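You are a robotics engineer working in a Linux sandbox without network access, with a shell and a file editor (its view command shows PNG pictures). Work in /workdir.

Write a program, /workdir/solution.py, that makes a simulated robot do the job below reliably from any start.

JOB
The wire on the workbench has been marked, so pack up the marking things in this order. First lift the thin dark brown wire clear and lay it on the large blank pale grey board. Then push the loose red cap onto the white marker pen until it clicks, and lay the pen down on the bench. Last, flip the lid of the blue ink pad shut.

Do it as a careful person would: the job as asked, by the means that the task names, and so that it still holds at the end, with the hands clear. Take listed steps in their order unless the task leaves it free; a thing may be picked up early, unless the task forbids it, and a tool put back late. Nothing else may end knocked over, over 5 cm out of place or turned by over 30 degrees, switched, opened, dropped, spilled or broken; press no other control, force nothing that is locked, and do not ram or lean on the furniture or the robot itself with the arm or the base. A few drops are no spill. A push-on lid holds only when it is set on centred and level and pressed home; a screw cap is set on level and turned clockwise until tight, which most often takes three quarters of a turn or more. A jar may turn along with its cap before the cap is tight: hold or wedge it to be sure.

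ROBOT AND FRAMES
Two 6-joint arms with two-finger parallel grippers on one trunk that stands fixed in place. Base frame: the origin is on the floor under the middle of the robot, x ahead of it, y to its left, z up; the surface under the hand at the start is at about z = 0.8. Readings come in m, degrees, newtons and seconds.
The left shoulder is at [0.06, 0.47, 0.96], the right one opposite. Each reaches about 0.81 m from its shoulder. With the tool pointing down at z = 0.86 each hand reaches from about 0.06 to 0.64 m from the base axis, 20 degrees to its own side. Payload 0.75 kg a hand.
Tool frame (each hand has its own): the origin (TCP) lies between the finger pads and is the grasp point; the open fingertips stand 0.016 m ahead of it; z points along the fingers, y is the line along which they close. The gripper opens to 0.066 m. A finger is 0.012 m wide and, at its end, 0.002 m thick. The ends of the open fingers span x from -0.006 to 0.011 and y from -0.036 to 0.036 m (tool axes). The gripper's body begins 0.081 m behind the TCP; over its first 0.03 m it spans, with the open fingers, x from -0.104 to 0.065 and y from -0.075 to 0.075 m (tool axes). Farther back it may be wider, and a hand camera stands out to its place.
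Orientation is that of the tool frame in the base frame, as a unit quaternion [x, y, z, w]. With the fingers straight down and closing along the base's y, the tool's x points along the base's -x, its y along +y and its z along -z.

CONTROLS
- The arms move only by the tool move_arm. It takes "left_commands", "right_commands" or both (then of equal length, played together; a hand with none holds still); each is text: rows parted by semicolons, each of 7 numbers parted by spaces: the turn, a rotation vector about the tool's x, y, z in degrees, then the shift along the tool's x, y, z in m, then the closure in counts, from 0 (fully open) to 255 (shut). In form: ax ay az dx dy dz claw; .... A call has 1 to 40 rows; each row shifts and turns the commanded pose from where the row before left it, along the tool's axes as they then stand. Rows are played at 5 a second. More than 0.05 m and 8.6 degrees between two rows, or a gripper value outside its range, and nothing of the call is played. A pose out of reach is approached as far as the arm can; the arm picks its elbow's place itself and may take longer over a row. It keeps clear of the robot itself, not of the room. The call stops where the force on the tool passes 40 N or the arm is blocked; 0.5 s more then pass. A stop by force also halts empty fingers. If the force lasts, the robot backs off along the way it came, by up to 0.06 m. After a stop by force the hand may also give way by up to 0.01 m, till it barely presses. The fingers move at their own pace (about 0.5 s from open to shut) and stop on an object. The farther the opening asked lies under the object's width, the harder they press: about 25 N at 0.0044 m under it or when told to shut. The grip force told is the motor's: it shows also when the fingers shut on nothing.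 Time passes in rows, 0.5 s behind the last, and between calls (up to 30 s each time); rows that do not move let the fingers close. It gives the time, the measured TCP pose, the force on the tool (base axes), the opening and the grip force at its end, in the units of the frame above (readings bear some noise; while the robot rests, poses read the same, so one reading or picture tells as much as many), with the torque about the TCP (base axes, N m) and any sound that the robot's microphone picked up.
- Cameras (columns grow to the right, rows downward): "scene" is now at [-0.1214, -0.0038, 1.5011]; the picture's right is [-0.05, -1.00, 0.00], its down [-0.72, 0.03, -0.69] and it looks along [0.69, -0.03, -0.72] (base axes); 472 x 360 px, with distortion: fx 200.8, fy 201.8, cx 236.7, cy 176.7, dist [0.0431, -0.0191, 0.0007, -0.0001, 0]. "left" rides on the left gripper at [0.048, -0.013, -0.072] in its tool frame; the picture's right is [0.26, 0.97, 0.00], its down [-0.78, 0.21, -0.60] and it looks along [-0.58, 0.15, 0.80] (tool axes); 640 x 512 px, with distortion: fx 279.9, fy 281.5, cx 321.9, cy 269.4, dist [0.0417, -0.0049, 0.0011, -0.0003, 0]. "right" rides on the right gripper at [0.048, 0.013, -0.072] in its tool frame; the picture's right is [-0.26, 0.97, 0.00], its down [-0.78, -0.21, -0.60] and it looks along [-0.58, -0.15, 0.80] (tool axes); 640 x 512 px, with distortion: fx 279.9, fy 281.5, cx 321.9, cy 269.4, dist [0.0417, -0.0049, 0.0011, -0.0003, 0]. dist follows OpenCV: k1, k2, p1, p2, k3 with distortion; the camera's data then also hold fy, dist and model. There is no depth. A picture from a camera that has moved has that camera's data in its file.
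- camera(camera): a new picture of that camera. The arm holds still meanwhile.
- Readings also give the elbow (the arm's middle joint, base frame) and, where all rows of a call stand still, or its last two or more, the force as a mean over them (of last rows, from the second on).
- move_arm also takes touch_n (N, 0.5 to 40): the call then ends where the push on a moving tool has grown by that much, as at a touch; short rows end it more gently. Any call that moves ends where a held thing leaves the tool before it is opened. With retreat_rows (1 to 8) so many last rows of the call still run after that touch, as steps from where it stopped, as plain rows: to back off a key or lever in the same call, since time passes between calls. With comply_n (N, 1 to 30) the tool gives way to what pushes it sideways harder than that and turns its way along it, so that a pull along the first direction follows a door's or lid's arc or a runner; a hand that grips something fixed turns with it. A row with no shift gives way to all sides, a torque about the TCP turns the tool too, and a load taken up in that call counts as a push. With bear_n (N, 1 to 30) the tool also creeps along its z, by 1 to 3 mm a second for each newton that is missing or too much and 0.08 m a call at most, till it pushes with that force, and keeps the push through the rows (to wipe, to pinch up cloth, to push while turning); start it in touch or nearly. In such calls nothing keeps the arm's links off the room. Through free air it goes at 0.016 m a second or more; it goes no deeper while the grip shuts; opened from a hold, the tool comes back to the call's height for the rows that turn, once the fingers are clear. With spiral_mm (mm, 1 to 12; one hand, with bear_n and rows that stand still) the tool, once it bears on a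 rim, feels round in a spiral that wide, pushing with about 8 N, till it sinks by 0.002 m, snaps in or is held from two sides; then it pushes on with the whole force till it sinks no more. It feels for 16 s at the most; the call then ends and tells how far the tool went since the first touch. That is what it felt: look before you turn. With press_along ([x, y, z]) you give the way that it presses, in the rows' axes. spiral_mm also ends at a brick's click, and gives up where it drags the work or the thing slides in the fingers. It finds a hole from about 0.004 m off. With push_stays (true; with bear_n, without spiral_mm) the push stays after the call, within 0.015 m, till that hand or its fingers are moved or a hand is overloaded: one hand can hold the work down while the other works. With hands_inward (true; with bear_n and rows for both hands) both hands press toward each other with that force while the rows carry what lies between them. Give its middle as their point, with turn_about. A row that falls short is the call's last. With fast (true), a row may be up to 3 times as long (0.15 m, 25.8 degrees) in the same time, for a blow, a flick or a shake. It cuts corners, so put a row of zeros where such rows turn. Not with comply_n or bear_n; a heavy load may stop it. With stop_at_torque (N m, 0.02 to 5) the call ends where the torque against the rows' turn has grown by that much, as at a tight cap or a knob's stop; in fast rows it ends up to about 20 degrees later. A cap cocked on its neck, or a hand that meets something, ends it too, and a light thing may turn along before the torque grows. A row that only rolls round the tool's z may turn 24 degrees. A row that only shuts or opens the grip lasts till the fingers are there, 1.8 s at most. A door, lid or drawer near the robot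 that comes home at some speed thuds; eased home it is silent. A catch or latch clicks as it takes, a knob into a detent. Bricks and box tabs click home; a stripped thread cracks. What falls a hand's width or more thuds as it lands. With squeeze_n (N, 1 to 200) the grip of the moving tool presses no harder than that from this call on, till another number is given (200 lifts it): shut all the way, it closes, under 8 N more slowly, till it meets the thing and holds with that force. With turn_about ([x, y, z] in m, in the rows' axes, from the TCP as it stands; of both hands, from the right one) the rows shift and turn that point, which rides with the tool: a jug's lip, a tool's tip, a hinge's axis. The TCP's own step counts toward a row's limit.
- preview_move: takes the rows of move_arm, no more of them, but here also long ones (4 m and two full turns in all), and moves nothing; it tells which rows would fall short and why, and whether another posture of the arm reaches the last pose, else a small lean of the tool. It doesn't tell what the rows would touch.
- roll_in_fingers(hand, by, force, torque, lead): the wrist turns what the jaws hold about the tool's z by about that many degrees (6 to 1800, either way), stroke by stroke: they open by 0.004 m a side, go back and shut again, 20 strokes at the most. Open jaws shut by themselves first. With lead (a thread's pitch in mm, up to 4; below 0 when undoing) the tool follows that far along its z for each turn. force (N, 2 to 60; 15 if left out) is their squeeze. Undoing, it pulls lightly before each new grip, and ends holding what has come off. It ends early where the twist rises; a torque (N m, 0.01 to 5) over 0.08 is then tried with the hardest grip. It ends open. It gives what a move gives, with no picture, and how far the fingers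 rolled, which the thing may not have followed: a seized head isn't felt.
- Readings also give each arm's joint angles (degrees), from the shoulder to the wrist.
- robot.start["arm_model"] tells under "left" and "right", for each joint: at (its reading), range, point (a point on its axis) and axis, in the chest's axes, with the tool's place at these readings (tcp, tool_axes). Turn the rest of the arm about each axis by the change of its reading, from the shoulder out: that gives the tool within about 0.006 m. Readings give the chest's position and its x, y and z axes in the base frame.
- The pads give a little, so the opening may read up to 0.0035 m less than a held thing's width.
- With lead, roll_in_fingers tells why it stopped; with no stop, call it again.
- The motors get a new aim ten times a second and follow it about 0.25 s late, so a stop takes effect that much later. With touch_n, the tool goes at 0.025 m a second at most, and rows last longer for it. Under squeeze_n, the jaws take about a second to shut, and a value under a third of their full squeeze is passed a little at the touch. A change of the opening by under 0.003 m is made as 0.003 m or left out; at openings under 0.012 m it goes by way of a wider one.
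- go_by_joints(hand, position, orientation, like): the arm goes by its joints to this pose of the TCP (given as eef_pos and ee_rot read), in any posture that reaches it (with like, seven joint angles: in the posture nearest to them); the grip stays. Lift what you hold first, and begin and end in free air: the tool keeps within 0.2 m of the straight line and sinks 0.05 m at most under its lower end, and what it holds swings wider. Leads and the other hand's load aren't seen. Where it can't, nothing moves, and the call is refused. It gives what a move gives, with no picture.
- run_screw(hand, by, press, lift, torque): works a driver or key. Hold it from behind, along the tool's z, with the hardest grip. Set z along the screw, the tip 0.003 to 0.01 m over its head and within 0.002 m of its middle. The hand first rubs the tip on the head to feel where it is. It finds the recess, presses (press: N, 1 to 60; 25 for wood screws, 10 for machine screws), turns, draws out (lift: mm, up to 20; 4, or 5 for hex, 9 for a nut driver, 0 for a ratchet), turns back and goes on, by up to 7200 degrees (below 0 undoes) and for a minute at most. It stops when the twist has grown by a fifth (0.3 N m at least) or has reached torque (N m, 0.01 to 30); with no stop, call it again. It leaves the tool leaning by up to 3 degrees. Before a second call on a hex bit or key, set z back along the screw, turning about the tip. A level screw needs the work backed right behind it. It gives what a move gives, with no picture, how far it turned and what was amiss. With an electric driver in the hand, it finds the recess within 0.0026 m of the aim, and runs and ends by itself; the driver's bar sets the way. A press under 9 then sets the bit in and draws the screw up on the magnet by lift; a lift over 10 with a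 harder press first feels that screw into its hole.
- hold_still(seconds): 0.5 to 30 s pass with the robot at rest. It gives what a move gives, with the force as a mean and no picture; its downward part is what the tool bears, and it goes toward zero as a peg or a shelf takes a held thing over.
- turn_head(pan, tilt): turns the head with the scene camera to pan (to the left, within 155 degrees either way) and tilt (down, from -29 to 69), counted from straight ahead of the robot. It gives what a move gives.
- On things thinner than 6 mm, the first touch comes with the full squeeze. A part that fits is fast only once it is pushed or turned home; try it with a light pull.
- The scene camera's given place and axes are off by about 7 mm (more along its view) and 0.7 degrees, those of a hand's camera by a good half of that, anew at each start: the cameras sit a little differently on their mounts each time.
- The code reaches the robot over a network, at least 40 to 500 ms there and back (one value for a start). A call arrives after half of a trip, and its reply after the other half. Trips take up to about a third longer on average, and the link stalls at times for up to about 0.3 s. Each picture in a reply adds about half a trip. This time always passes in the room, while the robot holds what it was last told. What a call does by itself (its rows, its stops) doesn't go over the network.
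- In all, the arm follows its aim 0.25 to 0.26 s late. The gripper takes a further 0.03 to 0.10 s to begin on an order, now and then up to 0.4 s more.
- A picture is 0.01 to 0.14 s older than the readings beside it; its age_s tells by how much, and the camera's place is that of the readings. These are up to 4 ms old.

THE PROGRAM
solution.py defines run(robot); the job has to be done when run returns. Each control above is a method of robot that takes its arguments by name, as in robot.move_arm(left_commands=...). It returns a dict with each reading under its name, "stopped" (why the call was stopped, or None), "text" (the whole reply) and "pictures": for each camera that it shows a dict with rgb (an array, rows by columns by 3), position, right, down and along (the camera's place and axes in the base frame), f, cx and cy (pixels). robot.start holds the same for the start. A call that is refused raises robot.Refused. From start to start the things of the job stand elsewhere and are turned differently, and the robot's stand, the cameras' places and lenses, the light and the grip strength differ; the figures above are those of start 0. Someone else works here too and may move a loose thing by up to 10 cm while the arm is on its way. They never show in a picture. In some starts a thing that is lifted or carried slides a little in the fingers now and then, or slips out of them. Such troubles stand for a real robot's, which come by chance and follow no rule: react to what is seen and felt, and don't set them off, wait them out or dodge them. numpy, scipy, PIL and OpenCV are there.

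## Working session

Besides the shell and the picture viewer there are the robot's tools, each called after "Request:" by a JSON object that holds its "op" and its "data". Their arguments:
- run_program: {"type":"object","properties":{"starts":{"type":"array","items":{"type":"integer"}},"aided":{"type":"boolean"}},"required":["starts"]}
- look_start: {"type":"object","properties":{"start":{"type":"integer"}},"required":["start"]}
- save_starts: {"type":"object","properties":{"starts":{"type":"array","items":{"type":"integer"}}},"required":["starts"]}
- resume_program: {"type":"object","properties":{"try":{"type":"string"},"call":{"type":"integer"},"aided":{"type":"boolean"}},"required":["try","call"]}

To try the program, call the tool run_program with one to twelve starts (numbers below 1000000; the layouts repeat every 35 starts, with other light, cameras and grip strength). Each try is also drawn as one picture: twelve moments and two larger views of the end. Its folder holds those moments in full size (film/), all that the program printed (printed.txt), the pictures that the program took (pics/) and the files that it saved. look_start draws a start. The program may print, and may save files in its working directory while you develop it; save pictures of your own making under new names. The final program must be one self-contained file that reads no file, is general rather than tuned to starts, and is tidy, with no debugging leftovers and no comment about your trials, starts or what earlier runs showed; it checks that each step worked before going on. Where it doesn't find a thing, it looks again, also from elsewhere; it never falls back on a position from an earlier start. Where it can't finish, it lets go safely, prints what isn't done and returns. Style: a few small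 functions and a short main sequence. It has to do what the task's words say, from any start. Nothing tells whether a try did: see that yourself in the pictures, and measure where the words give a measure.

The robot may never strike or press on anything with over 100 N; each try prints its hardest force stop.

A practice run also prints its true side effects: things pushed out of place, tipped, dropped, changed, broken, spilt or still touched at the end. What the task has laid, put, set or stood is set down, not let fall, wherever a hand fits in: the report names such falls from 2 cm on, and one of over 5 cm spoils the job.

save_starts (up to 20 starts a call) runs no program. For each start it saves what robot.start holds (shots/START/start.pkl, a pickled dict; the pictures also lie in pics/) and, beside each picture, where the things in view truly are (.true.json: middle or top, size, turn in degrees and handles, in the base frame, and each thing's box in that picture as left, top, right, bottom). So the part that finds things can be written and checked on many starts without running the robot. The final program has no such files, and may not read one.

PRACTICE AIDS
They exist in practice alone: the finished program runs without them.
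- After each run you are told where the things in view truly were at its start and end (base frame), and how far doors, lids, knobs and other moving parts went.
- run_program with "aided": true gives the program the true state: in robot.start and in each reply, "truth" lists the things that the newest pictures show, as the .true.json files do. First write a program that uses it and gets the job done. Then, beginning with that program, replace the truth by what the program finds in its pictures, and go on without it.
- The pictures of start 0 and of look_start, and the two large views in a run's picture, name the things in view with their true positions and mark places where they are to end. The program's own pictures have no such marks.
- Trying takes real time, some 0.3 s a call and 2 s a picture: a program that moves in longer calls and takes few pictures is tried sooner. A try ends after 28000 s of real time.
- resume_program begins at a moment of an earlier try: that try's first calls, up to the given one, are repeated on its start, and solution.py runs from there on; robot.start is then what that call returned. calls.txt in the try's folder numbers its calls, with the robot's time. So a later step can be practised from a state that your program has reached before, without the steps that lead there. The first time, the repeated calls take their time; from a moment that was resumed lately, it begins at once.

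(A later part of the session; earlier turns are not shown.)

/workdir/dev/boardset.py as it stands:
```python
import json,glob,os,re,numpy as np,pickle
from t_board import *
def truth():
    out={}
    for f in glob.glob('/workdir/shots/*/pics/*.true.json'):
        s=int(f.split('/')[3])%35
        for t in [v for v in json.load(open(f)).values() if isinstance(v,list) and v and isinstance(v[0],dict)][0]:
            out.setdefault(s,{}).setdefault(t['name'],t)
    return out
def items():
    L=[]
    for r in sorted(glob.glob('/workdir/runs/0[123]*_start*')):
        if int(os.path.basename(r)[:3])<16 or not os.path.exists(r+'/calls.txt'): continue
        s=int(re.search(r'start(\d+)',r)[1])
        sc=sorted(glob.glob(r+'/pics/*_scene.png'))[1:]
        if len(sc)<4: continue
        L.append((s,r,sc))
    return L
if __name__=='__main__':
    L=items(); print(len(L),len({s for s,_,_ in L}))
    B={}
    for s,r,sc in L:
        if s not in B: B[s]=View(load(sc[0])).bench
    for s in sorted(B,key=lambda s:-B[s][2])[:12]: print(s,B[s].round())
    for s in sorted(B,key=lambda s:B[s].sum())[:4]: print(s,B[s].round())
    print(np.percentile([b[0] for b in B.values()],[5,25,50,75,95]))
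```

View /tmp/a.png

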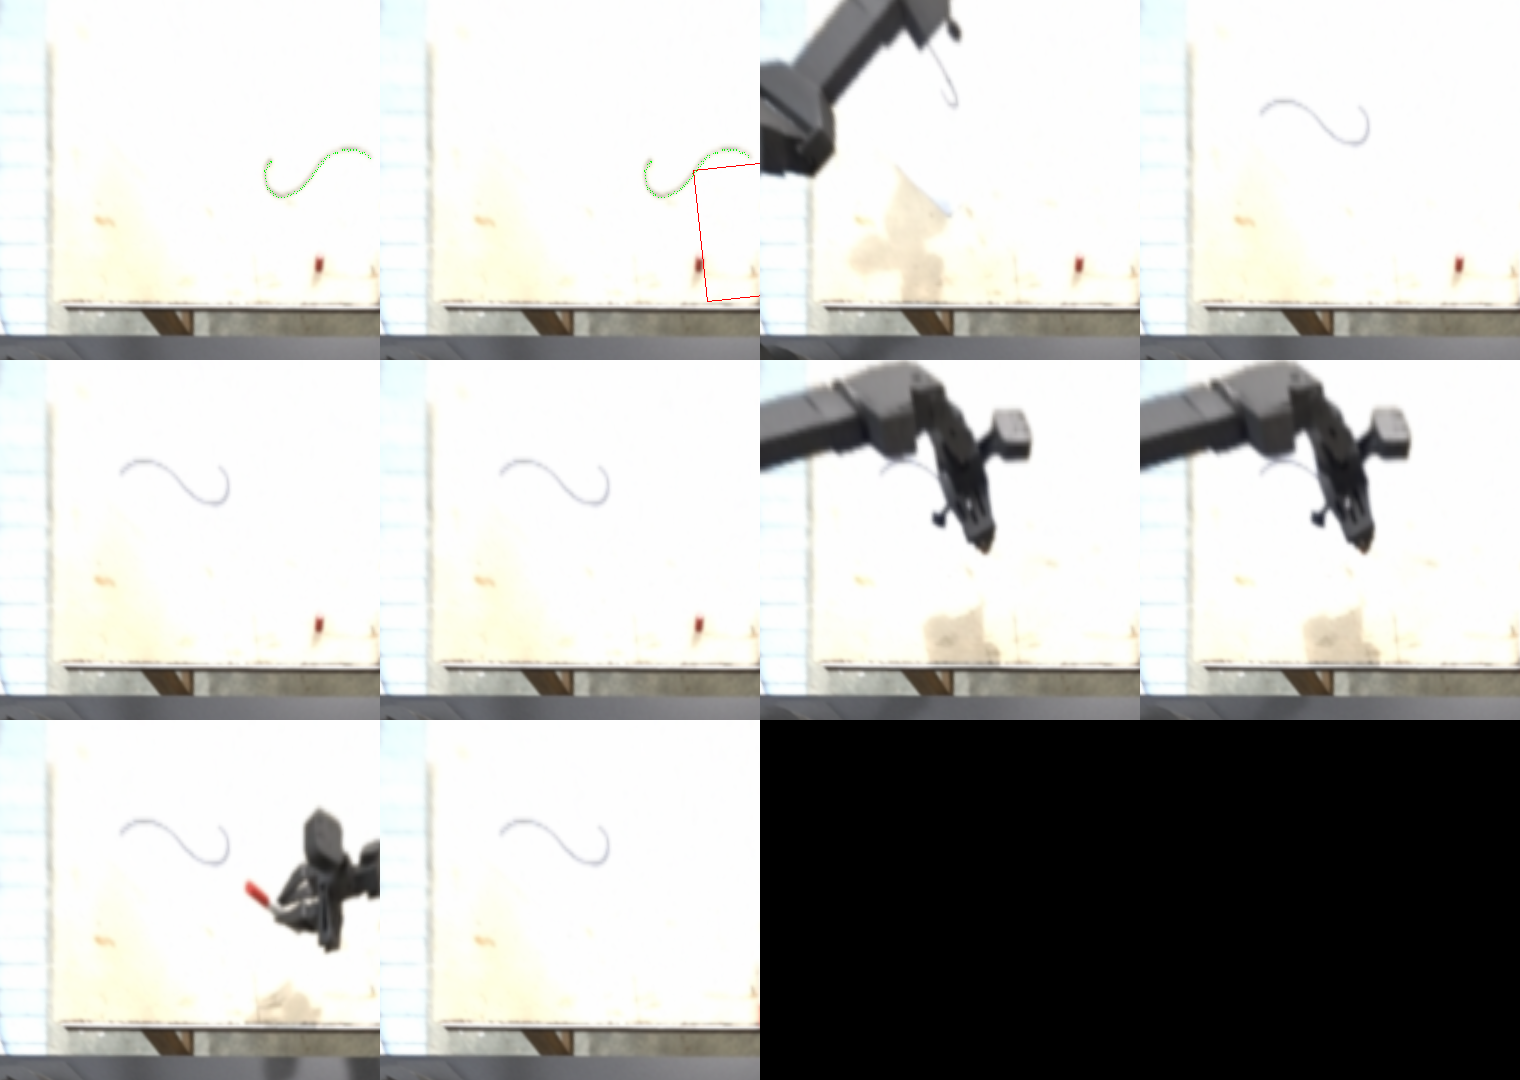

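```bash
cd /workdir; cmp solution.py dev/final.py && cmp solution.py dev/fallback_047.py && echo same; wc -l solution.py; grep -n "def plan_laying" -A60 solution.py; cat dev/t_lay.py
```

```text
same
1406 solution.py
975:def plan_laying(hand, taken, wire, board):
976-    """The tool's pose that has the wire level in the middle of the board, even if it has rolled in the fingers."""
977-    wire = np.vstack([wire, taken(taken.inverse()(wire) * [1, -1, 1])])
978-    middle = np.r_[cv2.minEnclosingCircle(np.float32(1000 * wire[:, :2]))[0], 1000 * BENCH] / 1000
979-    head, lean = bearing(taken.R[:, 1]) - 90, twist(taken.z, -UP, taken.R[:, 1])
980-    options = []
981-    for degrees in range(-90, 91, 10):
982-        move = Pose(board.p, turn(UP, degrees)) * IDENTITY.moved(-middle)
983-        cost, pose = easiest(hand, move(taken(TO_PAD.p)), head + degrees, 0.035, lean, play=5, sway=25)
984-        options.append((cost + 3 * cramp(margin(board, move(wire)).min(), 0.06) + (degrees / 150) ** 2, pose))
985-    return min(options, key=first)[1]
986-
987-
988-def wire_margin(hand):
989-    """How far the wire keeps inside the board's edges."""
990-    board = locate_board(hand)
991-    wire = search(hand, lambda view: find_wire(view, board), "wire")
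992-    return margin(board, wire).min()
993-
994-
995-def move_wire(rig):
996-    """Lay the wire on the board. Tells whether it lies there."""
997-    hand = rig.left
998-    board = locate_board(hand)
999-    taken, wire, error = take_wire(hand)
1000-    for _ in range(3):
1001-        place = plan_laying(hand, taken, wire, board.moved(-0.7 * error.clip(-0.025, 0.025)))
1002-        hand.go(place.moved(0.12 * UP))
1003-        before, (_, board) = board, max((CLEAR, board), find_board(View(rig.picture("scene"))), key=first)
1004-        if norm(board.p - before.p) < 0.02:
1005-            break
1006-    hand.go(place.moved(0.012 * UP), pace=0.012, tries=2, within=0.005)
1007-    touch_down(hand)
1008-    hand.let_go(0.012)
1009-    hand.grip(0.035)
1010-    hand.go(hand.pose.moved(0.06 * UP), pace=0.012)
1011-    return wire_margin(hand) > 0.008
1012-
1013-
1014-# ---------------------------------------------------------------- the cap and the pen
1015-
1016-WAITING = {"left": Pose(np.array([0.42, 0.12, 0.89]), attitude(-45, 15)),
1017-           "right": Pose(np.array([0.33, -0.28, 0.96]), attitude(180))}
1018-CLEARING = np.array([0.36, -0.03, BENCH])
1019-PEN_LINE = box([0], [0], np.linspace(-0.061, 0.074, 12))
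1020-WIDE, NARROW = 0.036, 0.009
1021-
1022-
1023-def rolled(pose):
1024-    """The pose at all its turns round its own z."""
1025-    return [pose * Pose(np.zeros(3), turn(UP, degrees)) for degrees in range(0, 360, 15)]
1026-
1027-
1028-def plan_setting_up(hand, held):
1029-    """The tool's pose that stands the cap on its mouth or, if it can't, lays it so that it can be taken slantwise."""
1030-    options = []
1031-    for place in CLEARING + box([0], [0, 0.05, 0.1], [0]):
1032-        inward = bearing(SHOULDER[hand.side] - place)
1033-        rests = [(2, Pose(place + CAP_RADIUS * UP, swing(UP, heading(inward + d)))) for d in (-55, 55)]
1034-        for detour, rest in [(0, Pose(place + CAP_HALF * UP, np.eye(3)))] + rests:
1035-            for tool in (pose * held.inverse() for pose in rolled(rest)):
from boardset import *
import final as N, types
TR=truth()
from multiprocessing import Pool
def easiest(hand, point, head, opening, lean=0, play=12, give=50):
    options=[]
    for tilt in range(-35,55,5):
        pose=N.Pose(point,N.attitude(head,tilt))*N.TO_PAD.inverse()
        options.append((N.hardship('left',pose,opening,np.zeros((0,3)))+((tilt-lean)/give)**2,pose))
    return min(options,key=N.first)
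def job(a):
    s,f=a; v=N.View(load(f)); wire=N.find_wire(v); _,board=N.find_board(v)
    if wire is None: return '%d none'%s
    hand=types.SimpleNamespace(side='left',pose=N.PARK['left'],rig=types.SimpleNamespace(obstacles=np.zeros((0,3))))
    N.easiest=easiest; taken=N.pinch(hand,wire); out='%2d take %.0f'%(s%35,N.angle(taken.z,-N.UP))
    for give in 50,25,18:
        N.easiest=lambda *a,**k: easiest(*a,**k,give=give)
        p=N.plan_laying(hand,taken,wire,board); d=N.bearing(p.R[:,1])-N.bearing(taken.R[:,1]); d=(d+180)%360-180
        w=(wire-taken.p)@N.turn(N.UP,d).T+p.p; j=N.joints('left',p)
        out+=' | lean %2.0f turn %3.0f strain %.2f marg %2.0f pitch %3.0f'%(N.angle(p.z,-N.UP),d,N.strain('left',p),1000*N.margin(board,w).min(),j[0][5])
    return out
if __name__=='__main__':
    J={}
    for s,r,sc in items()[::-1]: J.setdefault(s%35,(s,sc[0]))
    print('\n'.join(Pool(2).map(job,[J[k] for k in sorted(J)])))
```

```bash
cd /workdir; sed -n 1,420p solution.py
```

```text
"""Pack up the marking things: wire onto the board, cap onto the pen, ink pad shut.

Each thing is found from the head's camera and then, closely, from the camera of the hand that goes for it.
The left hand moves the wire and holds the cap; the right hand holds the pen and shuts the lid.
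Lengths are in metres and angles in degrees. The main sequence is run, at the end.
"""
from collections import namedtuple
from contextlib import suppress

import cv2
import numpy as np
from scipy import ndimage
from scipy.spatial.transform import Rotation

UP = np.array([0.0, 0.0, 1.0])
BENCH = 0.8
SHOULDER = {"left": np.array([0.06, 0.47, 0.96]), "right": np.array([0.06, -0.47, 0.96])}
UPPER_ARM, FOREARM, WRIST = 0.306, 0.3, 0.2
FINGERTIP, JAWS = 0.016, 0.066


class Failed(Exception):
    """A step can't be finished."""


class Slipped(Exception):
    """A held thing has left the fingers."""

    def __init__(self, name):
        super().__init__(f"the {name} is not in the fingers")


# ---------------------------------------------------------------- geometry

class Pose(namedtuple("Pose", "p R")):
    """A place p and the axes R (as columns) of a tool or a thing."""

    def __call__(self, points):
        return np.asarray(points) @ self.R.T + self.p

    def __mul__(self, other):
        return Pose(self(other.p), self.R @ other.R)

    def inverse(self):
        return Pose(-self.R.T @ self.p, self.R.T)

    def moved(self, shift):
        return Pose(self.p + shift, self.R)

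    @property
    def z(self):
        return self.R[:, 2]


IDENTITY = Pose(np.zeros(3), np.eye(3))


def first(option):
    return option[0]


def norm(v):
    return np.linalg.norm(v, axis=-1)


def unit(v):
    return np.asarray(v, float) / np.expand_dims(norm(v) + 1e-12, -1)


def heading(degrees):
    return np.array([np.cos(np.radians(degrees)), np.sin(np.radians(degrees)), 0.0])


def bearing(v):
    return np.degrees(np.arctan2(v[1], v[0]))


def angle(a, b):
    return np.degrees(np.arccos(np.clip(unit(a) @ unit(b), -1, 1)))


def twist(a, b, axis):
    """The angle from a to b round the axis."""
    return np.degrees(np.arctan2(np.cross(a, b) @ axis, a @ b - (a @ axis) * (b @ axis)))


def turn(axis, degrees):
    return Rotation.from_rotvec(unit(axis) * np.radians(degrees)).as_matrix()


def swing(a, b):
    """The least rotation that takes direction a to direction b."""
    return turn(np.cross(a, b) + [1e-9, 0, 0], angle(a, b))


def attitude(head, lean=0.0):
    """Tool axes: fingers down, camera looking toward head, fingers leaning that way by lean."""
    ahead = heading(head)
    across = np.cross(UP, ahead)
    return turn(across, -lean) @ np.column_stack([-ahead, across, -UP])


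def box(xs, ys, zs):
    return np.array([(x, y, z) for x in xs for y in ys for z in zs], float)


def lathe(*profile):
    """Corner points of a convex turned part, from (place along z, radius) pairs."""
    return np.array([r * heading(a) + z * UP for z, r in profile for a in range(0, 360, 9)])


# ---------------------------------------------------------------- pictures

def ramp(x, low, high):
    return np.clip((x - low) / (high - low), 0, 1)


def blueness(tone):
    return tone[..., 2] - tone[..., 0]


def redness(tone):
    return tone[..., 0] - tone[..., 1] - np.maximum(tone[..., 1] - tone[..., 2], 0)


def is_red(tone):
    return ramp(redness(tone), 0.15, 0.45)


def is_pink(tone):
    return ramp(redness(tone), 0.08, 0.25)


def is_white(tone):
    return ramp(blueness(tone), 0.02, 0.12) * ramp(tone.mean(-1), -1.4, -0.9)


def is_pale(tone):
    return ramp(blueness(tone), -0.35, -0.15) * ramp(tone.mean(-1), -1.5, -1.1)


def is_dark(tone):
    return ramp(-tone.max(-1), 0.45, 0.8)


def is_black(tone):
    return ramp(-tone.max(-1), 0.9, 1.4)


def is_blue(tone):
    least = np.interp(tone[..., 2], [-1.4, -0.7, -0.2, 0.0], [0.32, 0.17, 0.17, 0.35])
    return ramp(tone[..., 2] - tone[..., :2].max(-1) - least, -0.06, 0.06) * (tone[..., 0] < -0.3)


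def is_felt(tone):
    return is_blue(tone) * ramp(-tone[..., 2], 0.35, 0.5) * ramp(tone[..., 0] - tone[..., 1], -0.22, -0.14)


# A thing is a list of convex parts, each with a test of its colour.
PEN_RADIUS, PEN_SHOULDER, PEN_NIB = 0.00905, 0.0338, 0.061
PEN = [(lathe((-0.061, 0.008), (-0.06, PEN_RADIUS), (PEN_SHOULDER, PEN_RADIUS)), is_white),
       (lathe((PEN_SHOULDER, 0.00585), (0.0494, 0.00585), (0.0533, 0.0032)), is_white),
       (lathe((0.0533, 0.00195), (0.059, 0.00195), (0.06, 0.0017), (0.0607, 0.001)), is_pink)]
HELD_PEN = [(part, is_pale if colour is is_white else colour) for part, colour in PEN]
CAP_RADIUS, CAP_HALF = 0.009, 0.02
CAP = [(lathe((-CAP_HALF, CAP_RADIUS), (CAP_HALF - 0.001, CAP_RADIUS), (CAP_HALF, 0.008)), is_red),
       (lathe((-CAP_HALF, 0.0064)), is_black)]
SEATED = Pose((PEN_SHOULDER + CAP_HALF) * UP, np.eye(3))
CAPPED_PEN = [PEN[0], (SEATED(CAP[0][0]), is_red)]
TIPS = [(np.vstack([box([-0.0025, 0.008], [side * 0.033, side * 0.035], [FINGERTIP]),
                    box([-0.004, 0.012], [side * 0.033, side * 0.0475], [-0.008])]), is_dark) for side in (-1, 1)]
BOARD_HALF = np.array([0.17, 0.132])
WIRE_RADIUS, WIRE_LENGTH = 0.003, 0.28
HINGE, LID_WIDTH, LID_OPEN, PAD_TOP = np.array([0.0, 0.036, 0.008]), 0.074, 110, 0.016
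LID = box([-0.056, 0.056], [-LID_WIDTH, 0.001], [0, PAD_TOP - HINGE[2]])


def lid_pose(degrees):
    return Pose(HINGE, turn([-1, 0, 0], degrees))


def ink_pad(degrees):
    return [(box([-0.055, 0.055], [-0.036, 0.036], [0, 0.012]), is_blue), (lid_pose(degrees)(LID), is_blue)]


CELL = 0.002
GRID = np.array([box([x], np.arange(-0.58, 0.6, CELL), [0]) for x in np.arange(0.16, 0.88, CELL)])


class View:
    """A picture with its camera. Its tones are log colours relative to the bench's colour."""

    def __init__(self, picture):
        axes = np.column_stack([picture["right"], picture["down"], picture["along"]])
        self.pose = Pose(np.array(picture["position"]), Rotation.from_matrix(axes).as_matrix())
        self.lens = np.array([[picture["f"], 0, picture["cx"]],
                              [0, picture.get("fy", picture["f"]), picture["cy"]], [0, 0, 1]])
        self.dist = np.array(picture.get("dist", np.zeros(5)), float)
        self.rgb = cv2.GaussianBlur(picture["rgb"].astype(np.float32), (0, 0), 0.6)
        self.bench = self.bench_colour()
        self.tone = self.tones(self.rgb)
        self.gripper = self.tone.max(-1) < -1.1
        self.hidden = np.zeros(self.rgb.shape[:2], np.uint8)

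    def bench_colour(self):
        height, width = self.rgb.shape[:2]
        pixels = box(range(0, width, 8), range(0, height, 8), [0])[:, :2]
        spots = self.at_height(pixels, BENCH)
        on_bench = (abs(spots[:, 0] - 0.56) < 0.3) & (abs(spots[:, 1]) < 0.45)
        colours = self.sample(self.rgb, pixels[None])[0][on_bench | (on_bench.sum() < 50)]
        colours = colours[colours.sum(1) >= 0.7 * np.percentile(colours.sum(1), 95)]
        colours = colours[colours[:, 2] <= max(240, np.percentile(colours[:, 2], 2))]
        warmth = (colours[:, 0] + 8) / (colours[:, 2] + 8)
        return np.median(colours[warmth >= np.percentile(warmth, 90) - 0.1], axis=0)

    def tones(self, rgb):
        return np.log((rgb + 8) / (self.bench + 8))

    def pixels(self, points):
        local = self.pose.inverse()(points)
        flat = local[..., :2] / np.maximum(local[..., 2:], 1e-4)
        r2 = np.minimum(norm(flat)[..., None] ** 2, 3.0)
        k1, k2, p1, p2, k3 = self.dist
        flat = flat * (1 + r2 * (k1 + r2 * (k2 + r2 * k3)) + 2 * (flat @ [[p2], [p1]]).clip(-0.1, 0.1)) + r2 * [p2, p1]
        return (flat * self.lens.diagonal()[:2] + self.lens[:2, 2]).clip(-2e4, 2e4)

    def rays(self, pixels):
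        flat = cv2.undistortPoints(np.reshape(pixels, (-1, 1, 2)).astype(float), self.lens, self.dist)
        return (np.c_[flat[:, 0], np.ones(len(flat))] @ self.pose.R.T).reshape(np.shape(pixels)[:-1] + (3,))

    def at_height(self, pixels, z):
        rays = self.rays(pixels)
        return self.pose.p + rays * (z - self.pose.p[2]) / np.minimum(rays[..., 2:], -0.01)

    def shows(self, pixels):
        return self.sample(1 - self.hidden, pixels) > 0

    @staticmethod
    def sample(image, pixels):
        return cv2.remap(image, pixels.astype(np.float32), None, cv2.INTER_LINEAR)

    def tone_at(self, points):
        return self.sample(self.tone, self.pixels(points)[None])[0]

    def plan(self, z):
        """The tones as seen from straight above, on the GRID at height z."""
        return self.tones(self.sample(self.rgb, self.pixels(GRID + z * UP)))

    def silhouette(self, thing, pose):
        mask = np.zeros(self.rgb.shape[:2], np.uint8)
        for part, _ in thing:
            hull = cv2.convexHull(np.int32(8 * self.pixels(pose(part))))
            cv2.fillConvexPoly(mask, hull, 1, shift=3)
        return mask


def outline(view, part, pose):
    """Points on the part's outline in the view, with their outward directions in the picture."""
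    corners = pose(part)
    hull = cv2.convexHull(np.float32(view.pixels(corners)), returnPoints=False)[:, 0]
    ring = view.pixels(corners[hull])
    sides = np.roll(ring, -1, 0) - ring
    lengths = norm(sides) + 1e-9
    run = np.r_[0, np.cumsum(lengths)]
    at = np.linspace(0, run[-1], int(np.clip(run[-1] / 2.5, 30, 300)), endpoint=False)
    side = np.searchsorted(run, at, side="right") - 1
    share = ((at - run[side]) / lengths[side])[:, None]
    points = corners[hull][side] * (1 - share) + corners[np.roll(hull, -1)][side] * share
    return points, unit(sides[side][:, ::-1] * [1, -1])


def edge_likeness(view, inside, outside, colour):
    """How well the colours on the two sides of an edge suit a part of that colour."""
    shared = 0.7 if colour in (is_white, is_pale) else 0.95
    return colour(view.tones(inside)) * (1 - shared * colour(view.tones(outside)))


def find_edges(view, pixels, outward, colour, reach):
    """For each outline pixel: how far outward the thing's edge shows, and how clearly."""
    steps = np.arange(-reach - 2, reach + 2.1, 0.5)
    lines = pixels[:, None] + steps[:, None] * outward[:, None]
    along = outward[:, None, ::-1] * [1, -1]
    rgb = sum(view.sample(view.rgb, lines + k * along) for k in (-1, 0, 1)) / 3
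    jump = rgb[:, 6:-2] - rgb[:, 2:-6]
    jump = norm(jump - 0.6 * jump.mean(-1, keepdims=True))
    peak = jump >= ndimage.maximum_filter1d(jump, 5, axis=1)
    clear = peak * np.tanh(jump / 15) * edge_likeness(view, rgb[:, :-8], rgb[:, 8:], colour)
    best = np.argmax(clear * np.exp(-(steps[4:-4] / reach) ** 2), axis=1).clip(1, jump.shape[1] - 2)
    rows = np.arange(len(best))
    before, top, after = (jump[rows, best + k] for k in (-1, 0, 1))
    fine = (0.25 * (after - before) / np.maximum(2 * top - before - after, 1e-3)).clip(-0.25, 0.25)
    return steps[4:-4][best] + fine, clear[rows, best]


def outlines(view, thing, pose):
    """For each part: its colour, and the points of its outline that other parts don't cover, with their directions."""
    layers = [(norm(pose(part.mean(0)) - view.pose.p), colour, view.silhouette([(part, colour)], pose))
              for part, colour in thing]
    for (part, colour), (distance, _, _) in zip(thing, layers):
        points, outward = outline(view, part, pose)
        beside = (view.pixels(points) + 2 * outward)[None]
        covers = [view.sample(mask, beside)[0] for far, shade, mask in layers if far < distance or shade is colour]
        free = ~np.any(covers, axis=0)
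        if free.any():
            yield colour, points[free], outward[free]


def evidence(view, thing, pose, shifts, reach):
    """For each shift of the thing: how much of its parts' outlines then lies within reach pixels of a fitting edge."""
    total = np.zeros(len(shifts))
    for colour, points, outward in outlines(view, thing, pose):
        some = np.linspace(0, len(points) - 1, 24).astype(int)
        sides = [view.pixels(points[some] + shifts[:, None]) + k * outward[some] for k in (-reach, reach)]
        inside, outside = (view.sample(view.rgb, side) for side in sides)
        clear = np.tanh(norm(outside - inside) / 40) * edge_likeness(view, inside, outside, colour)
        total += (clear * view.shows(sides[0]) * view.shows(sides[1])).mean(1)
    return total


def edge_equations(view, thing, pose, reach):
    """Rows of: an outline point, its pixel shift per metre moved, the edge's offset there and its clarity."""
    found = [np.zeros((0, 8))]
    for colour, points, outward in outlines(view, thing, pose):
        pixels = view.pixels(points)
        slopes = [((view.pixels(points + 1e-5 * d) - pixels) * outward).sum(1) / 1e-5 for d in np.eye(3)]
        rows = np.column_stack([points, *slopes, *find_edges(view, pixels, outward, colour, reach)])
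        found.append(rows[view.shows(np.array([pixels - 3 * outward, pixels + 3 * outward])).all(0)])
    return np.vstack(found)


def fit(seen, frame, slack, reaches=(10, 8, 6, 4, 3, 3, 2, 2)):
    """The motion that lays a thing's outline on the edges in a view, and the share of the outline found.

    seen lists the view, the thing and its pose. A second such entry is moved the opposite way.
    slack is the doubt, in m and degrees, along and round the axes of the frame.
    """
    weight = np.r_[np.ones(3) / slack[0], np.ones(3) / np.radians(slack[1])] ** 2
    total, motion = np.zeros(6), IDENTITY
    for reach in reaches:
        found = [edge_equations(view, thing, move * pose, reach) * [1, 1, 1, sign, sign, sign, 1, 1]
                 for (view, thing, pose), move, sign in zip(seen, (motion, motion.inverse()), (1, -1))]
        rows = np.vstack(found)
        points, slopes, offsets, clarity = frame.inverse()(rows[:, :3]), rows[:, 3:6] @ frame.R, rows[:, 6], rows[:, 7]
        slopes, step = np.c_[slopes, np.cross(points, slopes)], np.zeros(6)
        for scale in np.geomspace(reach, max(0.15 * reach, 1.0), 6):
            trust = 0.3 * clarity / (1 + ((offsets - slopes @ step) / scale) ** 2) ** 2
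            step = np.linalg.solve(slopes.T * trust @ slopes + np.diag(weight),
                                   slopes.T * trust @ offsets - weight * total)
        total += step
        motion = frame * Pose(total[:3], Rotation.from_rotvec(total[3:]).as_matrix()) * frame.inverse()
    return motion, [np.sum((abs(rows[:, 6]) < 1) & (rows[:, 7] > 0.15)) / max(len(rows), 20) for rows in found]


# ---------------------------------------------------------------- finding the things

def disc(diameter):
    return cv2.getStructuringElement(cv2.MORPH_ELLIPSE, (int(diameter / CELL) | 1,) * 2)


def bar_mean(image, degrees, length, width, aside=0.0):
    """Mean of a plan over a bar round each cell."""
    cells = int(np.hypot(length, width + 2 * abs(aside)) / CELL / 2) + 1
    offsets = (np.moveaxis(np.mgrid[-cells:cells + 1, -cells:cells + 1], 0, -1)) * CELL
    inside = ((abs(offsets @ heading(degrees)[:2]) <= length / 2)
              & (abs(offsets @ heading(degrees + 90)[:2] - aside) <= width / 2))
    return cv2.filter2D(np.float32(image), -1, np.float32(inside / inside.sum()), borderType=cv2.BORDER_CONSTANT)


def best_bar(score, degrees):
    """Score, place and heading of the best cell, given a function from heading to a plan of scores."""
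    peaks = [(scores.max(), scores.argmax(), d) for d in degrees for scores in [score(d)]]
    value, cell, d = max(peaks)
    return value, GRID.reshape(-1, 3)[cell], d


def find_board(view):
    """How clearly the view shows the board, by the step in blueness along its four edges, and the board's pose."""
    def edges(degrees):
        sides = [(degrees + 90 * k, BOARD_HALF[k % 2], BOARD_HALF[1 - k % 2]) for k in range(4)]
        return np.mean([bar_mean(np.tanh(slope @ heading(d - 90)[:2]), d, 2 * half, 0.012, aside)
                        for d, half, aside in sides], axis=0)

    tone = view.plan(BENCH)
    pale = cv2.erode(np.uint8((tone.mean(-1) > -0.65) & (blueness(tone) < 0.38)), disc(0.014))
    slope = np.dstack(np.gradient(cv2.GaussianBlur(blueness(tone), (0, 0), 2)) * pale) / 0.008
    value, place, degrees = best_bar(edges, range(0, 180, 4))
    return value, Pose(place + (BENCH + 0.003) * UP, turn(UP, degrees))


def thin_lines(view):
    """Plans of how much darker than their light ground the thin lines are, and of where bench or board is bare."""
    tone = view.plan(BENCH + WIRE_RADIUS)
    light = tone.mean(-1)
    ground = cv2.morphologyEx(light, cv2.MORPH_CLOSE, disc(0.022))
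    clutter = np.uint8((ground < -0.85) | (is_blue(tone) > 0.9) | (abs(GRID[..., 1]) > 0.53))
    clutter = cv2.dilate(cv2.morphologyEx(clutter, cv2.MORPH_OPEN, disc(0.01)), disc(0.018))
    return (ground - light) * (clutter == 0), (light > -0.4) & (abs(blueness(tone) - 0.1) < 0.27)


def spread(points):
    """The points' standard deviations along their main axes, and the first of those axes."""
    _, sizes, axes = np.linalg.svd(points - points.mean(0), full_matrices=False)
    return sizes / np.sqrt(len(points)), axes[0]


def thinned(points):
    """One point for each few millimetres."""
    _, cell = np.unique(np.round(points / 0.006), axis=0, return_inverse=True)
    return np.array([points[cell.ravel() == k].mean(0) for k in range(cell.max() + 1)])


def pieces(ridge, least):
    """The connected lines that are at least that dark, each as a mask."""
    crests = (ridge > least) & (ridge > 0.7 * cv2.dilate(ridge, disc(0.014)))
    labels, _ = ndimage.label(cv2.dilate(np.uint8(crests), disc(0.01)), np.ones((3, 3)))
    return [crests & (labels == k) for k in np.nonzero(np.bincount(labels[crests]) > 15)[0]]


def margin(board, points):
    """How far each point keeps inside the board's edges."""
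```

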